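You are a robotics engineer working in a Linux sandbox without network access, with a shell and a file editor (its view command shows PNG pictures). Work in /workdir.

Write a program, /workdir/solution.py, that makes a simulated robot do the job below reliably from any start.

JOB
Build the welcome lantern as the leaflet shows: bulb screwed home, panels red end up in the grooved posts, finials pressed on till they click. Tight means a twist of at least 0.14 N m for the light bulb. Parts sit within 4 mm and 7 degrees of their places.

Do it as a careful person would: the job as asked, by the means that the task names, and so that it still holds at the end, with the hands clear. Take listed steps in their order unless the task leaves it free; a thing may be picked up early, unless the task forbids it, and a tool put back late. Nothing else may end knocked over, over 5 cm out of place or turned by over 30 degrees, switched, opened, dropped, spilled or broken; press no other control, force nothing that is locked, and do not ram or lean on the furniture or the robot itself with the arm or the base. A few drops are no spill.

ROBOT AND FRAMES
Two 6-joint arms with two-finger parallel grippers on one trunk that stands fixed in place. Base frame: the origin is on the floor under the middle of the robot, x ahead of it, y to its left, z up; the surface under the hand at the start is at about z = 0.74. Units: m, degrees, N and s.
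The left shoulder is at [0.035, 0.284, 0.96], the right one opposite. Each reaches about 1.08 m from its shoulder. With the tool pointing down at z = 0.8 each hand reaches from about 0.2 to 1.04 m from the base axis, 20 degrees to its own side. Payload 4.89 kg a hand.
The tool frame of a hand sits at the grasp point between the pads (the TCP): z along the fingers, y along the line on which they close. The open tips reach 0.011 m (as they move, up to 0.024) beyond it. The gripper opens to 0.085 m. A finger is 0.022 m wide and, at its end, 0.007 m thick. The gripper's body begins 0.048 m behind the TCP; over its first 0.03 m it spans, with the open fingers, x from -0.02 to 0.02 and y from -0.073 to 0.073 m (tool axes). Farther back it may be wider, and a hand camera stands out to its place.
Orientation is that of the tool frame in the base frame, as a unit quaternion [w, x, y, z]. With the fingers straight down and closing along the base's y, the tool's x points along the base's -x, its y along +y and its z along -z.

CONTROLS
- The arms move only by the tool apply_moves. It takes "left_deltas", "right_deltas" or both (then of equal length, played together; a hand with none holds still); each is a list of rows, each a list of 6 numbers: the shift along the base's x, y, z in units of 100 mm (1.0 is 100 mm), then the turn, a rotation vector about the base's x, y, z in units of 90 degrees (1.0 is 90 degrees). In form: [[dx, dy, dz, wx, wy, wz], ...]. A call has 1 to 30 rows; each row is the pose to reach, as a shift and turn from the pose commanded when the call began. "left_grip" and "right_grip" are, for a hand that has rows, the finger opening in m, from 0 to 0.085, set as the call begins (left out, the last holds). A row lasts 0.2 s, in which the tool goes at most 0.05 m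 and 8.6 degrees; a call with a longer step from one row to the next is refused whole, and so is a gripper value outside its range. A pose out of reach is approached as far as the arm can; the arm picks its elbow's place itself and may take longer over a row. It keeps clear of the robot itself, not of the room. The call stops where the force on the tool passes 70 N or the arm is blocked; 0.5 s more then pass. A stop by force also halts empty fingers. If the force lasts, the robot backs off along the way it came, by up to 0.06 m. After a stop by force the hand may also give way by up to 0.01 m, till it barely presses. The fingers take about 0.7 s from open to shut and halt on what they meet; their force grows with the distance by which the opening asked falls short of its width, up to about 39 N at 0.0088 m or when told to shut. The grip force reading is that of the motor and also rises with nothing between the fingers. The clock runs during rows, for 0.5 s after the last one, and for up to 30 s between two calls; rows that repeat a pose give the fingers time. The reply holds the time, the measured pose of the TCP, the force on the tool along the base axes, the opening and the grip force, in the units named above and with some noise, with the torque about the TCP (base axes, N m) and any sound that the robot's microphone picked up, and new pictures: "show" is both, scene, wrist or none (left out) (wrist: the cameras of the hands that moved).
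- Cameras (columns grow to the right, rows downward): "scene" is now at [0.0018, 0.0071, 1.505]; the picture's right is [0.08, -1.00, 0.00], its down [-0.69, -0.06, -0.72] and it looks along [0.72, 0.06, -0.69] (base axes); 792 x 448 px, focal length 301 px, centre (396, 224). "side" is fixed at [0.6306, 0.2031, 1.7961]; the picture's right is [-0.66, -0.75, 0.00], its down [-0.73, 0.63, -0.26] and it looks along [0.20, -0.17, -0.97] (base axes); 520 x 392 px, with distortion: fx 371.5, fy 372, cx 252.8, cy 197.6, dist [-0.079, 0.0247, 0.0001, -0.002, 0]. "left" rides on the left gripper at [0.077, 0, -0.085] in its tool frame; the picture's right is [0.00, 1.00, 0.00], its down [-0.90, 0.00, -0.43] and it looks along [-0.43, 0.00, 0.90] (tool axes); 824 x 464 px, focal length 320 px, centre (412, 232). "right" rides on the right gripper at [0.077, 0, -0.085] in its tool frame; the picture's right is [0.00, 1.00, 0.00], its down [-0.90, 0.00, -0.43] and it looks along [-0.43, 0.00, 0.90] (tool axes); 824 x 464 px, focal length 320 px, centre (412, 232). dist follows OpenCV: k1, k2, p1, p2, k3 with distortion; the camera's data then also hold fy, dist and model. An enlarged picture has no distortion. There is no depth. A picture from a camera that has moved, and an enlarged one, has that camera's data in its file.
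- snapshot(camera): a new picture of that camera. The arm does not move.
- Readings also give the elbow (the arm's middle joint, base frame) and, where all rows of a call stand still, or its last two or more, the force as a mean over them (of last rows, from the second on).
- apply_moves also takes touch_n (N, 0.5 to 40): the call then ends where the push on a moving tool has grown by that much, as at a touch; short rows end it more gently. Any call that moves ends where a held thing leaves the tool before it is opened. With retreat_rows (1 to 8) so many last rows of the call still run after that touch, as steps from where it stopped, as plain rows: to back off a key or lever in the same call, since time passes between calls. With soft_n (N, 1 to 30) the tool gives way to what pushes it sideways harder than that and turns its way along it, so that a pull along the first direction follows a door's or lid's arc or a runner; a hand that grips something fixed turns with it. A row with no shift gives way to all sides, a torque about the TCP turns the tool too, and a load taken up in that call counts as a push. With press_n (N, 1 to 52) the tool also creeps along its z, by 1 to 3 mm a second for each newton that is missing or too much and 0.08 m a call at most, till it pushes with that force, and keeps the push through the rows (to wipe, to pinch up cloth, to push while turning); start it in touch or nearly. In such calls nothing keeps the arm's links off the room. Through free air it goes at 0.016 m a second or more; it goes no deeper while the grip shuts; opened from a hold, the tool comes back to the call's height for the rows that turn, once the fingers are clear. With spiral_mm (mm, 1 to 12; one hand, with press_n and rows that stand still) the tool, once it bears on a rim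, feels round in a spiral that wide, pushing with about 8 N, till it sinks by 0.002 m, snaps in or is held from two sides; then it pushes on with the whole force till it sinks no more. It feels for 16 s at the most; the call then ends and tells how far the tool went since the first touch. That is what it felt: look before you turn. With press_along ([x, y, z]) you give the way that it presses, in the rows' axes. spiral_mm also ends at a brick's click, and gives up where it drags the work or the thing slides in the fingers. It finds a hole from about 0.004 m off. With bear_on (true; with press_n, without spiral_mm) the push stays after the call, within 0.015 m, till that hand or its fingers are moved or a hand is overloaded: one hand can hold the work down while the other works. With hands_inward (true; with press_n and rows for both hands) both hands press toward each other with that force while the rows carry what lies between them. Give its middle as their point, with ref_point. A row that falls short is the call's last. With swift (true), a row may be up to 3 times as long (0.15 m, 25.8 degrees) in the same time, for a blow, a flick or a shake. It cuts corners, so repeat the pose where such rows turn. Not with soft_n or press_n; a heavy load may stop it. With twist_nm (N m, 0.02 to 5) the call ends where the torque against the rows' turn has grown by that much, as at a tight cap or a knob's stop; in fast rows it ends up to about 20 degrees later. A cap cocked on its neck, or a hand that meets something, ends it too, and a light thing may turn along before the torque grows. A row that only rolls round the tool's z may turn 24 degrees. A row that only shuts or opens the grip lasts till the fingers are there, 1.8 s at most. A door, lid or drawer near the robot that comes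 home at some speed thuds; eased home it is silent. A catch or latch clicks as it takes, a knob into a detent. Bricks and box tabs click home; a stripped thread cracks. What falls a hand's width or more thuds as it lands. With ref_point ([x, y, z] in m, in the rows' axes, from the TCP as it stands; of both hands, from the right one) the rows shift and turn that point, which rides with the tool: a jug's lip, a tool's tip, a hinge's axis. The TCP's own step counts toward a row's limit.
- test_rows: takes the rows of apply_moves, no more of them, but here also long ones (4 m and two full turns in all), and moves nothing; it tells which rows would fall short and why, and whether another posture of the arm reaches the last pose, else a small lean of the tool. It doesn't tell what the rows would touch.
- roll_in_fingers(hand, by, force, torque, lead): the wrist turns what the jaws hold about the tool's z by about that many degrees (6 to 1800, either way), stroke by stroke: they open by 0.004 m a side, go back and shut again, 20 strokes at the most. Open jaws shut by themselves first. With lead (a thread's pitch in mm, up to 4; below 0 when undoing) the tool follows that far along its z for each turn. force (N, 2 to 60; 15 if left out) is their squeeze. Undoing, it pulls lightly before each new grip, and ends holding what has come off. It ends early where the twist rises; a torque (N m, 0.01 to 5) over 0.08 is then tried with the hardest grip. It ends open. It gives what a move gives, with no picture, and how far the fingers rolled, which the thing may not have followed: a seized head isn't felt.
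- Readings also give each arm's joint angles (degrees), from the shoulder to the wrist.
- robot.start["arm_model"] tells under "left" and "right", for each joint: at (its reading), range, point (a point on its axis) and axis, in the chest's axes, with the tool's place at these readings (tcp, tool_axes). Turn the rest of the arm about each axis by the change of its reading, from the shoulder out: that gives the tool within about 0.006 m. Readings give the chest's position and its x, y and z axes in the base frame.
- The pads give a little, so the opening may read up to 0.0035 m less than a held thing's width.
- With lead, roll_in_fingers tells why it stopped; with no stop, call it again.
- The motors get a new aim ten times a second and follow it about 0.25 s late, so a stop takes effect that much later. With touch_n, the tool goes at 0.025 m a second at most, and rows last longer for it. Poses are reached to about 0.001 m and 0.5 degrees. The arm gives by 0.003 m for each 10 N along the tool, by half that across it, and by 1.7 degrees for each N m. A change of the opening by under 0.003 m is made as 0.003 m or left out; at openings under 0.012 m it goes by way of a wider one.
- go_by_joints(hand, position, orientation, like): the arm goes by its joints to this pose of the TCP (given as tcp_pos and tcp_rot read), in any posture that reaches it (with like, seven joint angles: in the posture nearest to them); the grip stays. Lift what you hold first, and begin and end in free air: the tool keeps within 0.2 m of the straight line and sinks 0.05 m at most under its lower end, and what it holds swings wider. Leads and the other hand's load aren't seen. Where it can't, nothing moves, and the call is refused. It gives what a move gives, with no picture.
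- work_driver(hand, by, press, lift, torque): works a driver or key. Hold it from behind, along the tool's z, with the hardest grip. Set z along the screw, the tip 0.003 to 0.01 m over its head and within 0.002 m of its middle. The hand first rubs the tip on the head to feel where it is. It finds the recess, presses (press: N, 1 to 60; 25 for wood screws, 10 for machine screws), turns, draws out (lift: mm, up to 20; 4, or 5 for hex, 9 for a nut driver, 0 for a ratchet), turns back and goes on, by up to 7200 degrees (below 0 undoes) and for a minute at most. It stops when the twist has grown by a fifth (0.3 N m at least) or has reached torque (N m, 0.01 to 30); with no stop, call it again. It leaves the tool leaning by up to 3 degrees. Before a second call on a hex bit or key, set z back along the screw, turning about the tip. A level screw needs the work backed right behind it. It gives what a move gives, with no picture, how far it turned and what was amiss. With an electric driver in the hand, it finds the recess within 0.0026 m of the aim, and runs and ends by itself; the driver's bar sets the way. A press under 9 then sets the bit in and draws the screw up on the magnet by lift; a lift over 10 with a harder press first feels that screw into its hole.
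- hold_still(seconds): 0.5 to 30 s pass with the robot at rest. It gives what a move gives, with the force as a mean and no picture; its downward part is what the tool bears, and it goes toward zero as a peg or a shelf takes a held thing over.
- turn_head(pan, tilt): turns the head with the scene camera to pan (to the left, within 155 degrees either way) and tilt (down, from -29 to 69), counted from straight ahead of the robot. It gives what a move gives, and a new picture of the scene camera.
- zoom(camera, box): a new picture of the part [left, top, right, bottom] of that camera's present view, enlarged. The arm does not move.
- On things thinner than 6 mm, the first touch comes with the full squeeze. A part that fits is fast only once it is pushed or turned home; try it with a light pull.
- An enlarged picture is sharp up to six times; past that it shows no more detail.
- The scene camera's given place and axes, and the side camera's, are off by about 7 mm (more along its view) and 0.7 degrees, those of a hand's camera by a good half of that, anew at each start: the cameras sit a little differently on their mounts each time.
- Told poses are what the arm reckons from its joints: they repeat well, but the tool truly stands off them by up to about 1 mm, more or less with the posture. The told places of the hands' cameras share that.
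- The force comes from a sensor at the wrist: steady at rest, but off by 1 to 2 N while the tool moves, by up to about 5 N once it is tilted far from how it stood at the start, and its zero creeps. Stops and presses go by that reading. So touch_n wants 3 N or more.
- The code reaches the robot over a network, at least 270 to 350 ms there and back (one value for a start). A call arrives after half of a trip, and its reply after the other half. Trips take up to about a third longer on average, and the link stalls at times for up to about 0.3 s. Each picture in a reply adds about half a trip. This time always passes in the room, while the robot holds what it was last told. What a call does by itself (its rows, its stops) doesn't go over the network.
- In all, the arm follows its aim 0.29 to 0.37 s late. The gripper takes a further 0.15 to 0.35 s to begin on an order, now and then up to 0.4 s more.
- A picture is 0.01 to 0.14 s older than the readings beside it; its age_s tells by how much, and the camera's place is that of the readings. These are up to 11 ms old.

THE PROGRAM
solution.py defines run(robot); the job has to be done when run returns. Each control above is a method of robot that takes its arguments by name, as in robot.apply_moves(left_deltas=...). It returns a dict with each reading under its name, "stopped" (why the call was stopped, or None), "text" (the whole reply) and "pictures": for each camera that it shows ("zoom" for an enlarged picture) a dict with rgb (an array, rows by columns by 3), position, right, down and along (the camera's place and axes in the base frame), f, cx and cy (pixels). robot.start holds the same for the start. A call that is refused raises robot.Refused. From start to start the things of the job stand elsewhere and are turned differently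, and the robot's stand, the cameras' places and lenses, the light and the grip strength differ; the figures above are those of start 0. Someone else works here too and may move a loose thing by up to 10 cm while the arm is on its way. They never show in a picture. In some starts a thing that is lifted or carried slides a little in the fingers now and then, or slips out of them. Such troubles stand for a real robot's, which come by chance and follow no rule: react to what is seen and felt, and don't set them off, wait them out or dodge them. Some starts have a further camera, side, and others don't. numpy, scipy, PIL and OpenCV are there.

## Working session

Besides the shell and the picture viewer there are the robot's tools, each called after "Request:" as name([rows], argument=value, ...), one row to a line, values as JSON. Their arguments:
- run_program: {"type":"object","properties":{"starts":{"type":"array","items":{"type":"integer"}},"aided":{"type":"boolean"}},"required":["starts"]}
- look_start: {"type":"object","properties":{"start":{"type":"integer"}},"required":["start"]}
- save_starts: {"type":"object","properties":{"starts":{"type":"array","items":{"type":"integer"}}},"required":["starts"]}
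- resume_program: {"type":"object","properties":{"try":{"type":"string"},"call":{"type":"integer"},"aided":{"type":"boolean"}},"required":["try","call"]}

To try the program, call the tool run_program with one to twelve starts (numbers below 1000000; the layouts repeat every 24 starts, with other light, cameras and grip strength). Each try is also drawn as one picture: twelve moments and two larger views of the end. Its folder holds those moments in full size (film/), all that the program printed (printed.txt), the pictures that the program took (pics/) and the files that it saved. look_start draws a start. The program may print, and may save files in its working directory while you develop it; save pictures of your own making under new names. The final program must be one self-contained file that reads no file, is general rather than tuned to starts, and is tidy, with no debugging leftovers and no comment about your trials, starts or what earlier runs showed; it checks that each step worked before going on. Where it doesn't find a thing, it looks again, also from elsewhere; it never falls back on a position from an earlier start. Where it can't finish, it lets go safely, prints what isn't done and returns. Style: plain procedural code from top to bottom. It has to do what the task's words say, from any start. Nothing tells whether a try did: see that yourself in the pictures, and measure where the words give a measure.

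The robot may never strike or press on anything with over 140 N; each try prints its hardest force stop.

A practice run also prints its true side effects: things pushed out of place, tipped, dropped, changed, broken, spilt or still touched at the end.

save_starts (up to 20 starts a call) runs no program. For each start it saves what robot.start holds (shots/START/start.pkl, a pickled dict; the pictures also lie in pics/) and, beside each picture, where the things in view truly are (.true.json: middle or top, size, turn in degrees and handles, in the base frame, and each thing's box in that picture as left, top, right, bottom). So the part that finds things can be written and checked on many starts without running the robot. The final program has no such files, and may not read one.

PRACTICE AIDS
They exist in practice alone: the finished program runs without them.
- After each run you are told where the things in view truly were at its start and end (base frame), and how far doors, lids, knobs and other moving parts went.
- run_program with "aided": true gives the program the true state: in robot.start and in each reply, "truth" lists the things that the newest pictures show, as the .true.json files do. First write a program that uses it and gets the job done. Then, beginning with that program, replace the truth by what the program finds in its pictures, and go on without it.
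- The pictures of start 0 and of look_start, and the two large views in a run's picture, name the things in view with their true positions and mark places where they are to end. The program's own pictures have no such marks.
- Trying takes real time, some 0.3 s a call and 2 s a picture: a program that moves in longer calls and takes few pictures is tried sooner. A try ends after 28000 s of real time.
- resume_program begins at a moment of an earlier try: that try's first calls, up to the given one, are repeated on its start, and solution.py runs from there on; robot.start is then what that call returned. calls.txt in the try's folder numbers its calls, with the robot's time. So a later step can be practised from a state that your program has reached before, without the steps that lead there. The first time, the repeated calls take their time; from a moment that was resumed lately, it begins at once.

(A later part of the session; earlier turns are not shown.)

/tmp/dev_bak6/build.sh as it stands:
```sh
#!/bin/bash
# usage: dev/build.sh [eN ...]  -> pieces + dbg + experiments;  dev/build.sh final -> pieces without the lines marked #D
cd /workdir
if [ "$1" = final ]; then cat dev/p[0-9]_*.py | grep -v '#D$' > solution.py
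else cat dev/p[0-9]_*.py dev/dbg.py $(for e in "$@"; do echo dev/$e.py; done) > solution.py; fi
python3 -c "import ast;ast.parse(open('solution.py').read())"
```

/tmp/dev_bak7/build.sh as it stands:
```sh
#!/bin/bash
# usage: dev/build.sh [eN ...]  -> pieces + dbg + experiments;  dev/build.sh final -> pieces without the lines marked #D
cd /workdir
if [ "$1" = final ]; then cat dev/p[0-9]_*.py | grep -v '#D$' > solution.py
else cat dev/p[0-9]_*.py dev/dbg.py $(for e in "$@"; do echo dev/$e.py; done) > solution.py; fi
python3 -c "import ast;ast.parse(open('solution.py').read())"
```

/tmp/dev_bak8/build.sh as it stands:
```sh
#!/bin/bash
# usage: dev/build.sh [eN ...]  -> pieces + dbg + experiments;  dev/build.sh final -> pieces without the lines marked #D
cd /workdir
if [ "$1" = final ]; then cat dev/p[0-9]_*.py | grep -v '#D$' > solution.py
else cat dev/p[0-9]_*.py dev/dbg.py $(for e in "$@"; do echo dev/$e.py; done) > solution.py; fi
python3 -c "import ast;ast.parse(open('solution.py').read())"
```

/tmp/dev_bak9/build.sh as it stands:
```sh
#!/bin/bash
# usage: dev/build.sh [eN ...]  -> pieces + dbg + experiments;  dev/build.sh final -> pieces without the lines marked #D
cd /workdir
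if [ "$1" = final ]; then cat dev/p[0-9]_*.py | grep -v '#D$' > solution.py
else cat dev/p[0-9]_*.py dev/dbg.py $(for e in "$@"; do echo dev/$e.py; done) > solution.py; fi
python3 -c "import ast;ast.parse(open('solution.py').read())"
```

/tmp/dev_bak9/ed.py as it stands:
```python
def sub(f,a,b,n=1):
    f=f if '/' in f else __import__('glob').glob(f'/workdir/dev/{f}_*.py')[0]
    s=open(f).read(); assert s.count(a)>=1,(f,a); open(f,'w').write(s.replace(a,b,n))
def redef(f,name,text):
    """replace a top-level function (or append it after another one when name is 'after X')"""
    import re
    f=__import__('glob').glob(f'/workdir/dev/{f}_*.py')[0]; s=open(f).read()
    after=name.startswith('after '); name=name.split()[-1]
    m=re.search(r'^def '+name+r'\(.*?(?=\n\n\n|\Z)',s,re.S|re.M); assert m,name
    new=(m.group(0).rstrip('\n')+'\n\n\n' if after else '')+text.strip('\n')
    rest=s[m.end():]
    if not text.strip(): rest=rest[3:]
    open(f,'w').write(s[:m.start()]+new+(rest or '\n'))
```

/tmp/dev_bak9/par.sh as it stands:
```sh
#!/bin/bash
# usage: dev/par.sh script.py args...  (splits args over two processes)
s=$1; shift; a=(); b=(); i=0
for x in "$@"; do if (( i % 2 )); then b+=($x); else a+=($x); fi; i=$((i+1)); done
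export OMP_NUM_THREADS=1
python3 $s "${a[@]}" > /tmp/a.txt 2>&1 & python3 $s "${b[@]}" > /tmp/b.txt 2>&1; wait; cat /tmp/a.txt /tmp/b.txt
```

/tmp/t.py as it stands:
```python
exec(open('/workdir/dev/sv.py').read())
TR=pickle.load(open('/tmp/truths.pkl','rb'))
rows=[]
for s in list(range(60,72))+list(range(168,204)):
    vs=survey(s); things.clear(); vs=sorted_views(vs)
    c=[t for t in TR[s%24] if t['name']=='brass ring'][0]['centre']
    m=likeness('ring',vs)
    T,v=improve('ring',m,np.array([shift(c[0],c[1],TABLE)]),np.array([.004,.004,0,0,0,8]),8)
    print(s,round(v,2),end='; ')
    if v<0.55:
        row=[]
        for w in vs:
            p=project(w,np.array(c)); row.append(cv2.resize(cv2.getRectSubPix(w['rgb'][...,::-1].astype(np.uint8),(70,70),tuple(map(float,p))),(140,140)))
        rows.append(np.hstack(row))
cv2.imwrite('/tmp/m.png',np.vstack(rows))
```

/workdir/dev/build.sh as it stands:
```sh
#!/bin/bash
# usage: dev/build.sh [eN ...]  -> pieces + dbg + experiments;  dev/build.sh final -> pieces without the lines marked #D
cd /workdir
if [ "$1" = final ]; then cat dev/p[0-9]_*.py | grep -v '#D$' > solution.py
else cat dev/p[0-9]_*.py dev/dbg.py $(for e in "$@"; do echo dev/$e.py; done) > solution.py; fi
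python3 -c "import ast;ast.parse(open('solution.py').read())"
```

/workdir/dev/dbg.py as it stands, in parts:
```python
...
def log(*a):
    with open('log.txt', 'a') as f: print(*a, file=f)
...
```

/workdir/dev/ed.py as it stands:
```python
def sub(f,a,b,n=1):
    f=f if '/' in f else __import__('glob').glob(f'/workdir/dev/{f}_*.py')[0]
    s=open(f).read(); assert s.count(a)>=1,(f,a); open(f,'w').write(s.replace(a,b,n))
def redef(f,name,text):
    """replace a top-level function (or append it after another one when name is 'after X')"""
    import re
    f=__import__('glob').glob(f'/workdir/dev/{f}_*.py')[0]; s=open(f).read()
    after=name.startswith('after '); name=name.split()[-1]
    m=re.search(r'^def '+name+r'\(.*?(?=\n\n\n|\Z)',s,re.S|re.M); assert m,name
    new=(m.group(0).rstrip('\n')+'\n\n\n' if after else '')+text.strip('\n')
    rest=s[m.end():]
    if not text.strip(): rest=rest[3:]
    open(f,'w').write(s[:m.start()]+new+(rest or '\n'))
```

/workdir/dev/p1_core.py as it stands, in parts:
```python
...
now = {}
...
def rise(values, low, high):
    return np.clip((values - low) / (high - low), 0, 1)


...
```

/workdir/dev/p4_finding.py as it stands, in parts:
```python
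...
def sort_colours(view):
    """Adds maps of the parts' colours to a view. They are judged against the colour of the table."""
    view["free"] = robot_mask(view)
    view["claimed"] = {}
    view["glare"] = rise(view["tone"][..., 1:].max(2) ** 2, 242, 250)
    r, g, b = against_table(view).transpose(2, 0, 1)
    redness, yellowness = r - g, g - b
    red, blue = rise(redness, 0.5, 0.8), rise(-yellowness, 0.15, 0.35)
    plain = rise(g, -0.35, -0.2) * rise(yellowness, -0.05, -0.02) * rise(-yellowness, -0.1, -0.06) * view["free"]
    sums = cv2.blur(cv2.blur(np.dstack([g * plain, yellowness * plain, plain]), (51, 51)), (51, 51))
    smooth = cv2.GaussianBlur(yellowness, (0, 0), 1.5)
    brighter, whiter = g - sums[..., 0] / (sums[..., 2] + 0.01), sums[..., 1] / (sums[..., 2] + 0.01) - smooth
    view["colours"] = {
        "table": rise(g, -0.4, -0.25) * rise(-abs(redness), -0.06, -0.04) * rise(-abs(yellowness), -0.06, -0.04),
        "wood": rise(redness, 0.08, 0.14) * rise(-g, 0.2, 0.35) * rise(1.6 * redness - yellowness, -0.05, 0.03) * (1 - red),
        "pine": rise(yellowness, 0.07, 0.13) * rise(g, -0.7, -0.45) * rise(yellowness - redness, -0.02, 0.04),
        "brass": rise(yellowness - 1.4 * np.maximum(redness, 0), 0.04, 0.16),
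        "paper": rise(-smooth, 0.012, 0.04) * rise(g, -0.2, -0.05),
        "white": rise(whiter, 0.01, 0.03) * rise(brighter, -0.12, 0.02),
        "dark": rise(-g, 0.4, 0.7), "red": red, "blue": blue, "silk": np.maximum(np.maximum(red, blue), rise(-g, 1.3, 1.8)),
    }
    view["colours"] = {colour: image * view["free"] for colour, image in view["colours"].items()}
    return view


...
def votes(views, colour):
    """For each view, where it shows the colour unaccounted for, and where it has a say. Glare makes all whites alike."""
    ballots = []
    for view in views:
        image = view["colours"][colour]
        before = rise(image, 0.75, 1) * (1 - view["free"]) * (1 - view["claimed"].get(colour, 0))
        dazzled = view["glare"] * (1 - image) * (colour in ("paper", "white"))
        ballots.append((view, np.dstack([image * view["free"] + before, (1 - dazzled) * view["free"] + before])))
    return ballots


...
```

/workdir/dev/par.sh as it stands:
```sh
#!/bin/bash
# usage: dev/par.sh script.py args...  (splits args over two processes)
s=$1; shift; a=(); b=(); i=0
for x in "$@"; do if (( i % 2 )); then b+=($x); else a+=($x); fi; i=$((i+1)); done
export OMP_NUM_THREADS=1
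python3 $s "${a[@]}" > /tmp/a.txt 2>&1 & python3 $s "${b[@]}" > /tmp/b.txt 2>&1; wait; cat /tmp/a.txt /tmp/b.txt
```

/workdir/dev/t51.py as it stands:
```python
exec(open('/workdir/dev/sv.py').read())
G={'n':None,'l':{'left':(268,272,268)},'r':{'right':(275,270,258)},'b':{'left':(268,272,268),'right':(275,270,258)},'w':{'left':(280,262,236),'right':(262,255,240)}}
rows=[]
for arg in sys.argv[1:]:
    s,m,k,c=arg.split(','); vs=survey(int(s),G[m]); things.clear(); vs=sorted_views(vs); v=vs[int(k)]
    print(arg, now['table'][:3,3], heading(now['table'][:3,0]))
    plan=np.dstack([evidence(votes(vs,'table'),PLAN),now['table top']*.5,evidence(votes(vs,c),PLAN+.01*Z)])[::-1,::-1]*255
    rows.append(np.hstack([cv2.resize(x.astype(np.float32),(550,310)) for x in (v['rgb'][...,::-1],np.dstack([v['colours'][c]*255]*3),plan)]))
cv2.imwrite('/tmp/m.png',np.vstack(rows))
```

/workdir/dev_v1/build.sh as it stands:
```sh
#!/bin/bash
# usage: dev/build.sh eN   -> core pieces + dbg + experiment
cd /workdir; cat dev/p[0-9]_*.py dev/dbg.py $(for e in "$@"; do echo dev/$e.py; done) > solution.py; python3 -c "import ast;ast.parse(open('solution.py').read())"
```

View /tmp/m.png

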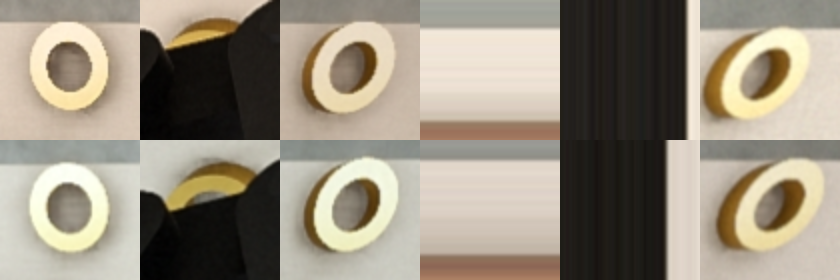

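```bash
cd /workdir && python3 - <<'E'
exec(open('/workdir/dev/ed.py').read())
sub('p4','''(colour in ("paper", "white"))''','''(colour in ("paper", "white", "brass"))''')
sub('p4','''Glare makes all whites alike.''','''Glare hides the light colours.''')
sub('p4','''    view["colours"] = {
''','''    in_shadow_rim = rise(-abs(cv2.morphologyEx(g, cv2.MORPH_TOPHAT, np.ones((35, 35))) - 0.17), -0.14, -0.11)
    view["colours"] = {
''')
sub('p4','''        "white": rise(whiter, 0.01, 0.03) * rise(brighter, -0.12, 0.02),''','''        "white": np.maximum(rise(whiter, 0.01, 0.03) * rise(brighter, -0.12, 0.02), view["glare"] * in_shadow_rim),''')
E
python3 /tmp/t.py 2>/dev/null; echo; python3 dev/t51.py 180,b,5,white 197,b,2,white 202,b,5,white 196,n,2,white
(time dev/par.sh dev/t50.py 196n 69n 172n 190n $(for s in 180 181 182 184 185 188 194 197 198 200 201 202; do echo ${s}lrb; done)) 2>&1 | sort
```

```text
60 0.88; 61 0.85; 62 0.85; 63 0.82; 64 0.89; 65 0.87; 66 0.81; 67 0.89; 68 0.84; 69 0.81; 70 0.69; 71 0.84; 168 0.76; 169 0.88; 170 0.87; 171 0.87; 172 0.83; 173 0.49; 174 0.8; 175 0.87; 176 0.77; 177 0.83; 178 0.8; 179 0.6; 180 0.77; 181 0.69; 182 0.89; 183 0.85; 184 0.9; 185 0.85; 186 0.82; 187 0.86; 188 0.85; 189 0.82; 190 0.82; 191 0.86; 192 0.78; 193 0.89; 194 0.86; 195 0.86; 196 0.83; 197 0.6; 198 0.81; 199 0.87; 200 0.82; 201 0.64; 202 0.81; 203 0.69; 
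180,b,5,white [0.57538292 0.         0.74      ] 0.16721465630949725
197,b,2,white [0.58004206 0.         0.74      ] -0.006614434598787203
202,b,5,white [0.57984644 0.         0.74      ] -0.04676551439551563
196,n,2,white [0.58252307 0.         0.74      ] 0.3455735282836217

172 n {'leaflet': '1.31', 'bulb': '0.66'}  17s
180 b {'leaflet': '0.89', 'bulb': '0.58'} ['bulb -219 -463    0'] 17s
180 l {'leaflet': '1.28', 'bulb': '0.73'}  17s
180 r {'leaflet': '1.26', 'bulb': '0.70'}  17s
181 b {'leaflet': '0.75', 'bulb': '0.55'} ['bulb -84 -31   0'] 17s
181 l {'leaflet': '0.96', 'bulb': '0.46'}  17s
181 r {'leaflet': '1.02', 'bulb': '0.49'}  17s
182 b {'leaflet': '1.03', 'bulb': '0.65'}  17s
182 l {'leaflet': '1.29', 'bulb': '0.67'}  17s
182 r {'leaflet': '1.29', 'bulb': '0.67'}  17s
184 b {'leaflet': '0.86', 'bulb': '0.54'} ['bulb -58 -34   0'] 17s
184 l {'leaflet': '1.09', 'bulb': '0.60'}  17s
184 r {'leaflet': '1.15', 'bulb': '0.57'}  17s
185 b {'leaflet': '0.73', 'bulb': '0.56'} ['bulb -190  160    0'] 17s
185 l {'leaflet': '1.04', 'bulb': '0.61'} ['bulb -381  195    0'] 17s
185 r {'leaflet': '1.04', 'bulb': '0.51'}  17s
188 b {'leaflet': '0.93', 'bulb': '0.53'} ['bulb 81 88  0'] 17s
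188 l {'leaflet': '1.24', 'bulb': '0.62'}  17s
188 r {'leaflet': '1.28', 'bulb': '0.61'}  17s
190 n {'leaflet': '1.15', 'bulb': '0.69'}  17s
194 b {'leaflet': '1.24', 'bulb': '0.63'} ['bulb -154  100    0'] 17s
194 l {'leaflet': '1.31', 'bulb': '0.66'}  17s
194 r {'leaflet': '1.30', 'bulb': '0.65'}  17s
196 n {'leaflet': '1.21', 'bulb': '0.65'}  18s
197 b {'leaflet': '0.97', 'bulb': '0.55'} ['ring  383 -250   19', 'finial 4 -294  185    1', 'bulb  96 -96   0'] 17s
197 l {'leaflet': '1.26', 'bulb': '0.62'}  17s
197 r {'leaflet': '1.34', 'bulb': '0.63'}  17s
198 b {'leaflet': '0.93', 'bulb': '0.58'} ['bulb 22 23 -6'] 17s
198 l {'leaflet': '1.23', 'bulb': '0.59'}  17s
198 r {'leaflet': '1.27', 'bulb': '0.54'}  17s
200 b {'leaflet': '0.96', 'bulb': '0.59'} ['bulb  153 -495    0'] 17s
200 l {'leaflet': '1.31', 'bulb': '0.62'}  17s
200 r {'leaflet': '1.34', 'bulb': '0.61'}  17s
201 b {'leaflet': '1.00', 'bulb': '0.65'} ['bulb -186 -288    0'] 17s
201 l {'leaflet': '1.24', 'bulb': '0.57'}  17s
201 r {'leaflet': '1.20', 'bulb': '0.55'}  17s
202 b {'leaflet': '0.94', 'bulb': '0.52'} ['bulb -93  -2   0'] 17s
202 l {'leaflet': '1.28', 'bulb': '0.57'}  17s
202 r {'leaflet': '1.23', 'bulb': '0.55'}  17s
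69 n {'leaflet': '1.06', 'bulb': '0.64'}  17s
real	5m43.430s
sys	0m27.709s
user	10m46.369s[ WARN:0@2.871] global loadsave.cpp:1063 imwrite_ Unsupported depth image for selected encoder is fallbacked to CV_8U.
```

View /tmp/m.png

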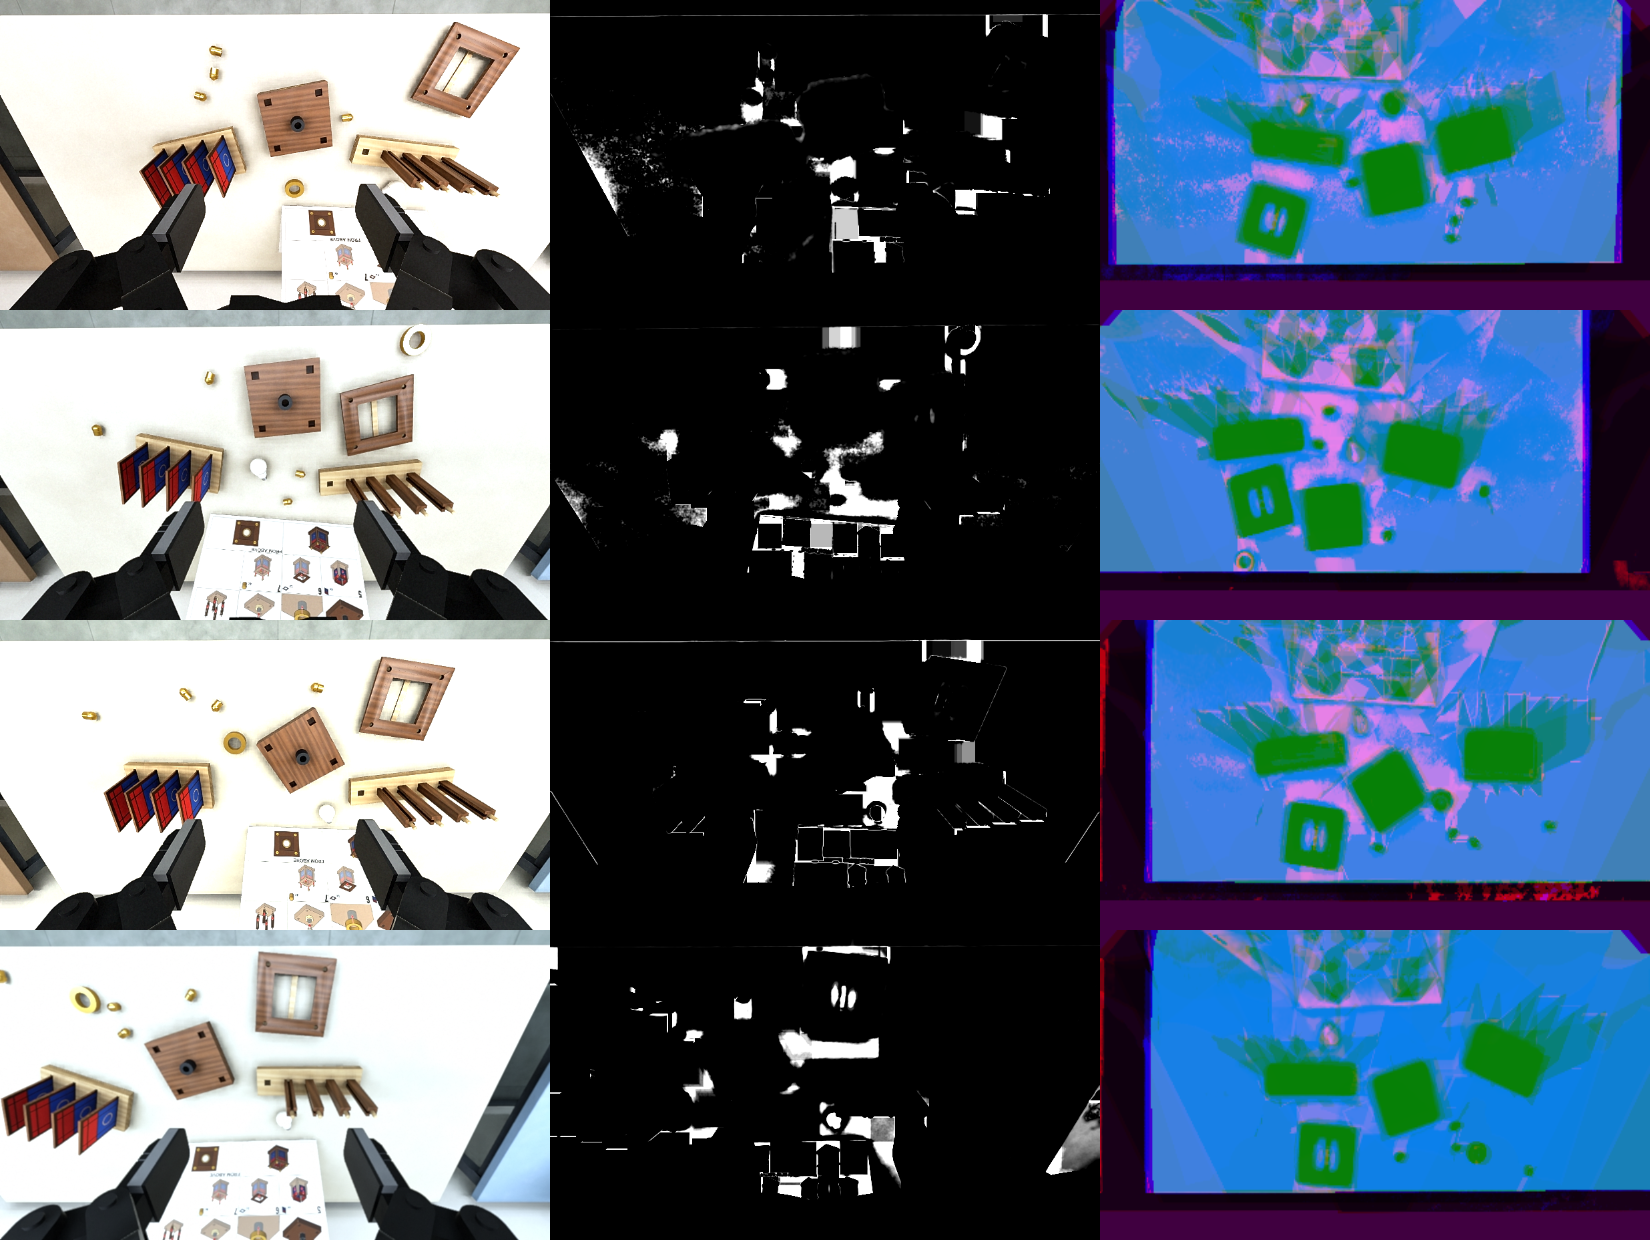

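```bash
cd /workdir && python3 - <<'E'
exec(open('/workdir/dev/ed.py').read())
sub('p4','''    in_shadow_rim = rise(-abs(cv2.morphologyEx(g, cv2.MORPH_TOPHAT, np.ones((35, 35))) - 0.17), -0.14, -0.11)
''','')
sub('p4','''np.maximum(rise(whiter, 0.01, 0.03) * rise(brighter, -0.12, 0.02), view["glare"] * in_shadow_rim),''','''rise(whiter, 0.01, 0.03) * rise(brighter, -0.12, 0.02),''')
E
(time dev/par.sh dev/t50.py 196n 69n $(for s in $(seq 180 195) 172 $(seq 197 203); do echo ${s}lr; done)) 2>&1 | sort | sed "s/'//g; s/leaflet: //; s/bulb: //" | cut -c1-80 | paste - - 
```

```text
	172 l {1.01} [bulb missing] 17s
172 r {1.31, 0.70}  17s	180 l {1.28, 0.75}  17s
180 r {1.26, 0.70}  17s	181 l {0.96, 0.49}  17s
181 r {1.02, 0.50}  16s	182 l {1.28, 0.62}  17s
182 r {1.29, 0.62}  17s	183 l {1.12, 0.73}  17s
183 r {1.18, 0.76}  17s	184 l {1.09, 0.62}  17s
184 r {1.15, 0.62}  18s	185 l {1.04, 0.46}  17s
185 r {1.04, 0.46}  17s	186 l {1.36, 0.67}  17s
186 r {1.35, 0.72}  17s	187 l {1.19, 0.76}  17s
187 r {1.24, 0.76}  17s	188 l {1.24, 0.52}  17s
188 r {1.28, 0.57}  17s	189 l {1.29, 0.59}  16s
189 r {1.33, 0.62}  17s	190 l {1.10, 0.65}  17s
190 r {1.05, 0.61}  17s	191 l {1.39, 0.67}  17s
191 r {1.37, 0.70}  17s	192 l {1.33, 0.73}  17s
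192 r {1.33, 0.73}  17s	193 l {1.36, 0.73}  17s
193 r {1.30, 0.70}  17s	194 l {1.31, 0.56}  17s
194 r {1.30, 0.65}  17s	195 l {1.29, 0.67} [finial 4 -17 -86   1] 17s
195 r {1.24, 0.69}  17s	196 n {1.21, 0.59}  17s
197 l {1.26, 0.60}  17s	197 r {1.34, 0.64}  17s
198 l {1.24, 0.53} [bulb 21 24 -6] 17s	198 r {1.27, 0.45}  17s
199 l {1.35, 0.68}  17s	199 r {1.30, 0.64}  17s
200 l {1.31, 0.58}  17s	200 r {1.34, 0.62}  17s
201 l {1.24, 0.53}  17s	201 r {1.20, 0.53}  17s
202 l {1.28, 0.56}  17s	202 r {1.23, 0.62}  17s
203 l {1.07, 0.61}  17s	203 r {1.09, 0.67}  17s
69 n {1.06, 0.63}  17s	real	7m4.917s
sys	0m35.620s	user	13m20.272s
```

```bash
cd /workdir && cat dev/p5_handling.py; cat dev/dbg.py | head -40; cat dev/e15.py
```

```text
# ---------------------------------------------------------------- choosing grips

STANDOFF = shift(z=-0.045)
SPINS = [turn(Z, a) for a in range(0, 360, 15)]
QUARTERS = [turn(Z, a) for a in range(0, 360, 90)]
# Round parts: the point that the pads take. Others: all such points, as poses with z toward the hand, and their costs.
GRIP_POINT = {"base": (0, 0, 0.016), "ring": (0, 0, 0.007), "bulb": (0, 0, 0), "finial": (0, 0, 0.016)}
HOLDS = {
    "post": [(shift(z=-depth) @ Q, 25 * (depth - 0.02)) for depth in (0.02, 0.045, 0.07, 0.1) for Q in QUARTERS],
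    "panel": [(shift(z=-0.064) @ turn(Y, a) @ shift(x, 0, half - 0.012) @ Q, 25 * abs(x))
              for a, half in ((0, 0.064), (90, 0.049), (180, 0.064), (270, 0.049))
              for x in (0, -0.025, 0.025) for Q in QUARTERS[::2]],
    "frame": [(R @ shift(x, -0.0585, -0.004) @ Q, 25 * abs(x))
              for R in QUARTERS for x in (0, -0.018, 0.018) for Q in QUARTERS[::2]],
}
# How far the fingers may reach below the point that they take, and how far the tool may lean.
UNDERREACH = {"base": 0.012, "ring": 0.005, "bulb": 0.013, "post": 0.008, "panel": 0.012, "frame": 0.0032,
              "finial": 0.0078}
STEEPEST = {"post": 92, "panel": 98}
# How far a part is lifted to come free, and how high over its place it is lined up.
LIFT = {"post": 0.025, "panel": 0.03}
HOVER = {"ring": 0.038, "bulb": 0.02, "post": 0.027, "panel": 0.156, "frame": 0.03, "finial": 0.021}
# How far from its final height a part may be when it counts as put in.
SEATED = {"ring": 0.004, "bulb": 0.005, "post": 0.004, "panel": 0.004, "frame": 0.004, "finial": 0.007}
# Where a part is aimed, beside its measured place, in one attempt after the other.
AIMS = [(0, 0), (0, 0), (0.0008, 0), (0, 0.0008), (-0.0008, 0), (0, -0.0008), (0, 0)]
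# For each place in the lantern, the poses in which a part may sit there, in the base's own frame.
PLACES = {
    "ring": [SPINS],
    "bulb": [[shift(z=0.068) @ S for S in SPINS]],
    "post": [[Q @ shift(-0.055, -0.055, 0.13)] for Q in QUARTERS],
    "panel": [[Q @ shift(0, -0.055, 0.128) @ S for S in QUARTERS[::2]] for Q in QUARTERS],
    "frame": [[shift(z=0.138) @ Q for Q in QUARTERS]],
    "finial": [[Q @ shift(-0.055, -0.055, 0.138) @ S for S in SPINS] for Q in QUARTERS],
}


def gap_for(name):
    return WIDTH[kind_of(name)] + (0.014 if kind_of(name) in ("finial", "post") else 0.02)


def grips_for(name, T, askew=False):
    """Tool poses that hold the part at T, and a cost for each. With askew it may sit slanted or off centre."""
    kind = kind_of(name)
    tilts = np.arange(-120, 121, 7.5) if kind == "post" else np.arange(-60, 61, 7.5)
    if kind in HOLDS:
        choices = [(T @ H @ pointing(0, tilt), cost + min(abs(tilt) / 60, 1) ** 2)
                   for H, cost in HOLDS[kind] for tilt in tilts]
    else:
        point, axis = apply(T, GRIP_POINT[kind]), T[:3, 2]
        along = heading(axis) if 20 < lean(T) < 160 else 0
        choices = [at(point, pointing(along + yaw, tilt)) for yaw in range(0, 360, 15) for tilt in tilts]
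        limit = {"finial": 1.1, "bulb": 0.5, "ring": 0.35}.get(kind, 0.1) if askew else 0.1
        offsets = lattice((0, -0.006, 0.006), [0], (0, -0.005)) if askew else [(0, 0, 0)]
        choices = [(G @ shift(*offset), 2 * slant + (0.7 < slant < 0.99) + 200 * np.linalg.norm(offset))
                   for G in choices if (slant := abs(G[:3, 1] @ axis)) < limit for offset in offsets]
    grips, costs = map(np.array, zip(*choices))
    lowest = 0.011 * (abs(grips[:, 2, 0]) + abs(grips[:, 2, 2]))
    raised = np.maximum(lowest - np.minimum(UNDERREACH[kind], grips[:, 2, 3] - TABLE - 0.003), 0)
    grips[:, :3, 3] += raised[:, None] * unit(Z - grips[:, 2:3, 1] * grips[:, :3, 1])
    grips = grips @ shift(z=0.011 - fingertip(WIDTH[kind] - 0.002))
    if kind in ("bulb", "finial") and lean(T) > 30:
        costs = costs + ((grips @ turn(Y, -38))[:, :3, 2] @ T[:3, 2]) ** 4
    for G in bad_grips:
        alike = (np.linalg.norm(grips[:, :3, 3] - G[:3, 3], axis=1) < 0.012) & (grips[:, :3, 2] @ G[:3, 2] > 0.98)
        costs = costs + 1.5 * (alike & (abs(grips[:, :3, 1] @ G[:3, 1]) > 0.9))
    body = gripper_balls(gap_for(name))
    body = body[body[:, 2] < -0.04]
    clear = (distance_to(placed(grips, body[:, :3]), name, T) - body[:, 3]).min(1) > 0.002
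    return grips[clear], costs[clear]


def strain(hand, T, steepest=62):
    """How awkward tool poses are for the arm; infinite where they are out of its reach."""
    Q = posture(hand, T)
    stretch, swing, roll = np.hypot(Q[:, 1], Q[:, 2]), np.degrees(Q[:, 4]), np.degrees(Q[:, 5])
    tilt = lean(np.reshape(T, (-1, 4, 4)) @ DOWN)
    cost = (tilt / 45) ** 2 + (np.maximum(stretch - 0.76, 0) / 0.045) ** 2 + (swing / 70) ** 4 + (roll / 170) ** 4
    cost += 2 * rise(SIDE[hand] * swing, 50, 56)
    return np.where(within_reach(Q) & (tilt < steepest), cost, np.inf)


def crowding(hand, T, width, ignore):
    """A cost for how close the hand comes to things at these poses, open and on its way in."""
    room = np.min([clearance(hand, posture(hand, U), width, ignore, grazing=True, other=parked(OTHER[hand]))
                   for U in (T, T @ shift(z=-0.025))], 0)
    return np.where(room > 0.0008, (np.maximum(0.009 - room, 0) / 0.004) ** 2, np.inf)


def awkwardness(hand, T, width, ignore, steepest=62):
    """Strain and crowding together."""
    costs = strain(hand, T, steepest)
    costs[np.isfinite(costs)] += crowding(hand, T[np.isfinite(costs)], width, ignore)
    return costs


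def choose(name, goals, hover, askew=False, hands=tuple(SIDE)):
    """The best hand, grip and goal (its index) for taking a part to one of the goals, given as (pose, cost)."""
    if not goals:
        return None
    kind, best = kind_of(name), (np.inf, None)
    poses, extra = map(np.array, zip(*goals))
    for hand in hands:
        # A part may have turned a little in the fingers, so the tool may lean more once it is held.
        steepest = STEEPEST.get(kind, 72 if hand in held else 62)
        if hand in held:
            grips, costs, T = tool(hand)[None], np.zeros(1), tool(hand) @ held[hand][1]
        else:
            T = things[name]
            grips, costs = grips_for(name, T, askew)
            costs = costs + sum(weight * strain(hand, poses, steepest) for weight, poses in (
                (1, grips), (0.05, grips @ STANDOFF), (0.05, shift(z=LIFT.get(kind, 0.015)) @ grips)))
            costs += 2 * max(-SIDE[hand] * T[1, 3], 0)
            grips, costs = grips[costs < np.inf], costs[costs < np.inf]
            if len(grips):
                costs += crowding(hand, grips, gap_for(name), [name, "spacer"] if kind == "frame" else [name])
        cheapest = np.argsort(costs)[:min(np.isfinite(costs).sum(), 400)]
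        grips, costs = grips[cheapest], costs[cheapest]
        if not len(grips):
            continue
        ends = (poses[None] @ inv(T) @ grips[:, None]).reshape(-1, 4, 4)
        total = (costs[:, None] + extra).ravel() + sum(strain(hand, shift(z=z) @ ends, steepest) for z in (0, hover)) / 2
        order = np.argsort(total)
        for batch in np.array_split(order[:min(np.isfinite(total).sum(), 2000)], 10):
            if len(batch) and total[batch[0]] < best[0]:
                ignore = [name, "base"] if kind == "ring" else [name]
                cost = total[batch] + crowding(hand, ends[batch], gap_for(name), ignore)
                if cost.min() < best[0]:
                    k = batch[cost.argmin()]
                    best = (cost.min(), (hand, grips[k // len(poses)], k % len(poses)))
    return best[1]


# ---------------------------------------------------------------- picking up and putting down

def pick_up(hand, name, grip):
    """From the standoff: closes the fingers on the part and lifts it."""
    kind = kind_of(name)
    near = grip @ shift(z=-0.02)
    touched = straight(hand, near, 0.008, touch_n=6)
    if not touched:
        settle(hand, near)
        touched = straight(hand, grip, 0.004, touch_n=6)
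    if touched: log('   touched', (inv(grip) @ tool(hand))[:3, 3].round(4), force(hand)) #D
    if touched and apart(tool(hand), grip)[0] < 0.0035:
        touched = straight(hand, shift(z=0.0015) @ tool(hand))
    if not touched:
        set_grip(hand, 0)
    log('   closed on', name, opening(hand), now[hand + '_grip_force'], force(hand), 'off', (inv(grip) @ tool(hand))[:3, 3].round(4)); now['t grip'] = now['t'] #D
    if touched or not 0.6 * WIDTH[kind] < opening(hand) < WIDTH[kind] + (0.008 if kind == "finial" else 0.002):
        bad_grips.append(grip)
        set_grip(hand, gap_for(name))
        straight(hand, grip @ STANDOFF)
        raise Trouble(f"the fingers did not close on the {kind}")
    T = things.pop(name)
    now.update({"taken from": T, "held width": WIDTH[kind]})
    held[hand] = (name, shift(*(inv(tool(hand)) @ grip)[:3, 3] * [1, 0, 1]) @ inv(grip) @ T)
    straight(hand, shift(z=LIFT.get(kind, 0.015)) @ tool(hand), 0.006)


def nearer_hand(name):
    return min(SIDE, key=lambda hand: np.linalg.norm(things[name][:3, 3] - shoulder(hand)))


def take(name, goals, hover, askew=False):
    """Goes to a part, measures it and picks it up. Returns the hand, or None if no grip leads to a goal."""
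    plan = choose(name, goals(), hover, askew)
    hand = plan[0] if plan else nearer_hand(name)
    for _ in SIDE:
        views = inspect(hand, name)
        if name == "bulb" and things[name][2, 3] < TABLE + 0.005:
            raise Trouble("the bulb stands on its head, where it cannot be taken safely")
        plan = choose(name, goals(), hover, askew, [hand]) or choose(name, goals(), hover, askew, [OTHER[hand]])
        if plan is None or plan[0] == hand:
            break
        hand = plan[0]
    if plan is None:
        return None
    park(OTHER[hand])
    travel(hand, plan[1] @ STANDOFF, gap_for(name))
    views.append(take_picture(hand, extent(name, things[name])))
    examine(name, views)
    grip = min(grips_for(name, things[name], askew)[0], key=lambda G: np.dot(apart(G, plan[1]), (1, 0.002)))
    log('   grip', name, hand, fmt(grip @ DOWN), np.round(apart(grip, plan[1]), 4)) #D
    distance, angle = apart(grip, plan[1])
    if distance > 0.012 or angle > 15:
        raise Trouble(f"the {kind_of(name)} has moved")
    straight(hand, grip @ STANDOFF)
    pick_up(hand, name, grip)
    return hand


def let_go(hand):
    name, grip = held.pop(hand)
    things[name] = tool(hand) @ grip
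    set_grip(hand, gap_for(name))
    straight(hand, tool(hand) @ STANDOFF, 0.008)


def lower(hand, goal):
    """Lowers the hand till it touches; returns how far above the goal that is."""
    if tool(hand)[2, 3] - goal[2, 3] > 0.035:
        if straight(hand, shift(z=0.01) @ goal, 0.005, rest=0, touch_n=5):
            return tool(hand)[2, 3] - goal[2, 3]
    straight(hand, shift(z=-0.004) @ goal, 0.002, touch_n=4)
    return tool(hand)[2, 3] - goal[2, 3]


def free_spots(name, near, room):
    """Places on the table with that much room round them, nearest to the given point first."""
    grid = np.array([(x, y, TABLE + 0.01) for x in np.arange(0.58, 0.9, 0.01) for y in np.arange(-0.6, 0.61, 0.01)])
    grid = grid[(inland(grid) > (0.07 if name == "base" else 0.11)) & (distance_to_things(grid, [name]) > room)]
    return sorted(grid * [1, 1, 0] + TABLE * Z, key=lambda p: np.linalg.norm(p[:2] - near[:2]))


def set_down(hand, goals, leeway=1.0):
    """Puts what the hand holds at one of the goals, unless it touches down higher than the leeway allows."""
    name = held[hand][0]
    plan = choose(name, goals, 0.015, hands=[hand])
    if plan is None:
        raise Trouble(f"there is no place to put the {kind_of(name)} down")
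    P = goals[plan[2]][0]
    above = shift(z=0.025 if name == "base" else 0.015) @ P @ inv(held[hand][1])
    travel(hand, above)
    left = lower(hand, P @ inv(held[hand][1]))
    log('   set down', name, fmt(P), 'left', round(left, 4)) #D
    if left > leeway:
        straight(hand, shift(z=0.01) @ above, 0.006)
        raise Trouble(f"something lies under the {kind_of(name)}")
    let_go(hand)
    things[name] = P


def open_places(name, rest, avoid):
    """Goals at which a part rests in the open, away from the points to avoid, its top toward the nearer shoulder."""
    kind, goals = kind_of(name), []
    rolls = QUARTERS[::2] if lean(rest) == 0 or kind == "panel" else QUARTERS if kind == "post" else SPINS
    for hand in SIDE:
        spots = free_spots(name, np.array([0.7, 0.3 * SIDE[hand]]), 0.1 if kind in HOLDS else 0.06)
        for spot in itertools.islice((p for p in spots if np.linalg.norm(avoid - p, axis=1).min() > 0.06), 1):
            facing = heading(shoulder(hand) - spot)
            goals += [(shift(*spot) @ turn(Z, facing + a) @ rest @ S, bool(lean(rest)) * (a / 35) ** 2)
                      for a in range(-90, 91, 15) for S in rolls]
    return goals


def caught_in_frame(name):
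    """Whether a small part lies in the window of the loose frame."""
    if name not in small_loose_parts() or "frame" not in things or "frame" in mounted:
        return False
    x, y, z = middle(name, inv(things["frame"]) @ things[name])
    return max(abs(x), abs(y)) < 0.045 and z < 0.012


def lay_aside(name, avoid):
    """Lays a loose part in the open. If it cannot be taken, it is freed from the frame or pushed toward the open."""
    rests = {"frame": RESTING["frame"][1:], "finial": RESTING["finial"]}.get(kind_of(name), RESTING[kind_of(name)][:1])
    goals = [goal for rest in rests for goal in open_places(name, rest, avoid)]
    hand = take(name, lambda: goals, 0.015, askew=True)
    if hand is not None:
        set_down(hand, goals)
    elif caught_in_frame(name):
        lay_aside("frame", avoid)
    else:
        shove(name)


def put_back(hand):
    """Puts a held part where it came from, or in the open. A post does not go back into its narrow hole."""
    name = held[hand][0]
    kind, lantern = kind_of(name), extent("base", now["base was"])
    bad_grips.append(now["taken from"] @ inv(held[hand][1]))
    standing = shift(z=-extent(name, UPRIGHT)[:, 2].min())
    goals = [(P, cost + 10) for P, cost in open_places(name, standing, lantern)]
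    if lean(RESTING[kind][0]):
        goals += [(P, cost + 3) for P, cost in open_places(name, RESTING[kind][0], lantern)]
    set_down(hand, goals + [(now["taken from"], 0)] * (kind != "post"))


def free_places(kind):
    taken = {slot for name, (slot, _) in mounted.items() if kind_of(name) == kind}
    return [(slot, T) for slot, poses in enumerate(PLACES[kind]) if slot not in taken for T in poses]


def bring_over(hand, places):
    """Brings the held part over the place, of those given as (pose, cost), that suits its seat in the fingers best."""
    name, grip = held[hand]
    kind = kind_of(name)
    park(OTHER[hand])
    goals = [(things["base"] @ T, cost) for T, cost in places]
    slack = shift(z=0.0035 if kind == "finial" else 0)
    stay = [np.dot(apart(shift(z=HOVER[kind]) @ P, tool(hand) @ grip), (1, 0.001)) < 0.06 for P, _ in goals]
    plan = choose(name, [(slack @ P, cost - 2 * close) for (P, cost), close in zip(goals, stay)], HOVER[kind], hands=[hand])
    if plan is None:
        raise Trouble(f"the {kind} cannot be brought to its place")
    travel(hand, shift(z=HOVER[kind]) @ goals[plan[2]][0] @ inv(grip))
    return places[plan[2]][0]


def insert(hand, places):
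    """Brings the held part to one of these places in the lantern and lets it go there."""
    name = held[hand][0]
    kind = kind_of(name)
    above = shift(z=HOVER[kind])
    place = bring_over(hand, places)
    for x, y in AIMS:
        for moves in range(3):
            if apart(tool(OTHER[hand]), parked(OTHER[hand]))[0] < 0.02:
                watch(hand)
            measure_held(hand)
            aim = shift(x, y) @ things["base"] @ place @ inv(held[hand][1])
            distance, angle = apart(tool(hand), above @ aim)
            if distance < 0.005 and angle < 3 * (1 + moves):
                break
            place = bring_over(hand, places)
        else:
            continue
        for _ in range(2):
            try:
                straight(hand, above @ aim, 0.005)
                settle(hand, above @ aim)
                left = lower(hand, aim)
                break
            except InTheWay:
                straight(hand, above @ aim, 0.005)
                park(OTHER[hand])
                left = 1
        log('   lowered', name, 'left', round(left, 4), force(hand), 'side', ((tool(hand)[:3, 3] - aim[:3, 3]) * 1000).round(1)) #D
        if left < (0.006 if kind == "finial" else 0.003):
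            let_go(hand)
            things[name] = shift(z=max(-left, 0)) @ things[name]
            return
        straight(hand, above @ aim, 0.005)
    raise Trouble(f"the {kind} does not go into its place")


def seat_of(name):
    """The free place in the lantern in which the part sits, as (slot, pose in the base's frame), or None."""
    kind = kind_of(name)
    for slot, place in free_places(kind):
        offset, angle = difference(things["base"] @ place, things[name])
        if np.linalg.norm(offset[:2]) < 0.003 and abs(offset[2]) < SEATED[kind] and np.linalg.norm(angle) < 9:
            return slot, place
    return None


def check_standing(hand, name):
    """Looks whether a part is where it was let go."""
    points = extent(name, things[name])
    views = [take_picture(h, points) for h in SIDE if h == hand or apart(tool(h), parked(h))[0] > 0.02]
    for view in views:
        del view["around"][name]
    fits = [refine(name, things[name], [view], UPRIGHT, (0.001, 0.001, 0.0005, 1, 1, 1), (10, 6, 3, 3)) for view in views]
    for view, fit in zip(views, fits): note('seated ' + name, view['hand'], view, [(name, fit[0])], fit[1]) #D
    T, share = max(fits, key=lambda fit: fit[1])
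    if share < 0.5 or apart(T, things[name])[0] > 0.004:
        del things[name]
        raise Trouble(f"the {kind_of(name)} does not sit in its place")


def note_if_seated(name):
    """Counts the part as mounted if it sits in a free place of the lantern."""
    seat = seat_of(name)
    if seat:
        mounted[name] = seat
        place_base(things["base"])
    return bool(seat)


def mount(name):
    """Puts a part into the lantern. Where no grip leads there, it is first put where it can be taken better."""
    kind = kind_of(name)
    lantern = extent("base", things["base"])
    if tries[name] > 3 and caught_in_frame(name):
        return lay_aside("frame", lantern)
    if seat_of(name):
        inspect(nearer_hand(name), name)
        if note_if_seated(name):
            return
    places, stopgaps = [(T, 0) for _, T in free_places(kind)], []
    if kind == "post":
        # The far corners come first, so that no post has to be carried over another.
        places = [(T, 15 * (0.7 - apart(things["base"] @ T, things["post rack"])[0])) for T, _ in places]
        # If need be a post goes in with its grooves wrong, to be taken anew and turned.
        stopgaps = [(T @ Q, cost + 4) for T, cost in places for Q in QUARTERS[1:]]
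    aims = places + stopgaps * int(lean(things[name]) > 15)
    hand = take(name, lambda: [(things["base"] @ T, cost) for T, cost in aims], HOVER[kind])
    if hand is None:
        return rescue_panel(name) if kind == "panel" else lay_aside(name, lantern)
    insert(hand, places + stopgaps)
    check_standing(hand, name)
    note_if_seated(name)


# ---- development only
import pickle, time
def log(*a):
    with open('log.txt', 'a') as f: print(*a, file=f)
def rep(h, tag=''):
    log(tag, 't', now['t'], 'pos', now[h + '_tcp_pos'], 'F', now[h + '_force'], 'T', now[h + '_torque'], 'w', now[h + '_width'], 'gf', now[h + '_grip_force'], [l for l in now['text'].split('\n') if not l.startswith(('left_', 'right_', 't:', 'chest', 'head', 'left joints', 'right joints'))])
def truth(name):
    return [(t['centre'], t['yaw'], t['tilt']) for t in now.get('truth', []) if name in t['name']]
def begin(robot):
    now['robot'] = robot; now.update(robot.start)
def keep(name, reply):
    for k, p in reply['pictures'].items():
        q = dict(p); q['rgb'] = cv2.imencode('.png', p['rgb'])[1]
        pickle.dump(dict(q, truth=reply.get('truth')), open(f'{name}_{k}.pkl', 'wb'))
def overlay(view, items):
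    im = np.clip(view['rgb'][..., ::-1], 0, 255).astype(np.uint8).copy()
    for name, T in items:
        pts, _ = outline(view, name, T)
        for u in project(view, apply(T, pts)):
            cv2.circle(im, tuple(int(a) for a in np.round((u - 0.5) * 16)), 18, (0, 255, 0), -1, cv2.LINE_AA, 4)
    return im
def fmt(T):
    return '(%.3f %.3f %.3f) yaw %.0f lean %.0f>%.0f' % (*T[:3, 3], heading(T[:3, 0]), lean(T), heading(T[:3, 2]))
def keepview(view, tag):
    now['nv'] = now.get('nv', 0) + 1
    v = {k: x for k, x in view.items() if k not in ('tone', 'rgb') and isinstance(k, str)}
    v['jpg'] = cv2.imencode('.png', view['rgb'].astype(np.uint8))[1]; v['truth'] = now.get('truth'); v['held'] = dict(held)
    pickle.dump(v, open('v%03d_%s.pkl' % (now['nv'], tag.replace(' ', '')), 'wb'))
def show(view, items, tag):
    keepview(view, tag)
    cv2.imwrite('o%03d_%s.jpg' % (now['nv'], tag.replace(' ', '')), overlay(view, items))
def scene(P, k=6):
    c = now['scam']; d = np.array(P) - c['position']; z = d @ c['along']
    u, v = 396 + c['f'] * (d @ c['right']) / z, 224 + c['f'] * (d @ c['down']) / z
    call('zoom', camera='scene', box=[float(a) for a in (u - 396 / k, v - 224 / k, u + 396 / k, v + 224 / k)])
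K0 = {'left': [0, -.0013, .003, -.0033, -.0019, -.0039], 'right': [-.0002, -.00302, -.00622, .00132, .00065, .00348]}
def cal0():
    for h, k in K0.items(): mount_error[h] = nudge(np.r_[k[:3], -np.degrees(k[3:])])
# practice: the fingers are opened on purpose somewhere in a carry
DROP = {'panel': 0.4, 'post': 0.25, 'frame': 0.3, 'bulb': 0.25, 'ring': 0.3, 'finial': 0.3}
_play, _pick_up = play, pick_up
def pick_up(hand, name, grip):
    rng = now.setdefault('rng', np.random.default_rng(int(now['robot'].start['left_tcp_pos'][0] * 1e4) + int(now['robot'].start['right_tcp_pos'][1] * -1e4)))
    first = name not in now.setdefault('had', set()); now['had'].add(name)
    now['doom'] = int(rng.integers(6, 36)) if first and rng.random() < DROP.get(kind_of(name), 0) else None
    _pick_up(hand, name, grip)
def play(hand, poses, grip=None, **options):
    k = now.get('doom')
    if hand not in held or k is None or 'touch_n' in options or len(poses) < 4:
        if 'touch_n' in options and hand in held: now['doom'] = None
        return _play(hand, poses, grip, **options)
    if k >= len(poses) - 1:
        now['doom'] = max(k - len(poses), 1); return _play(hand, poses, grip, **options)
    _play(hand, poses[:k], grip); now['doom'] = None
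    name, g = held.pop(hand); log('DROPPED', name, 'at', fmt(tool(hand) @ g))
    _play(hand, poses[k:k + 4], opening(hand) + 0.012)
    raise Trouble(f'the {kind_of(name)} was dropped for practice')
```

```bash
cd /workdir && cat > dev/e21.py <<'E'
# practice: the camera on the bulb's side is over-exposed on purpose
_view_of = view_of
def view_of(hand, picture):
    if 'gain' not in now:
        st = now['robot'].start
        h = 'left' if [t for t in st['truth'] if t['name'] == 'light bulb'][0]['centre'][1] > 0 else 'right'
        ref = np.percentile(cv2.GaussianBlur(np.asarray(st['pictures'][h]['rgb']), (0, 0), 1.5).reshape(-1, 3), 75, axis=0)
        now['gain'] = {h: np.array([278, 272, 260]) / ref} if ref[1] < 245 else {}
        log('gain', now['gain'])
    return _view_of(hand, dict(picture, rgb=np.clip(np.asarray(picture['rgb']) * now['gain'].get(hand, 1), 0, 255)))
E
dev/build.sh e21
```

```text
(no output)
```

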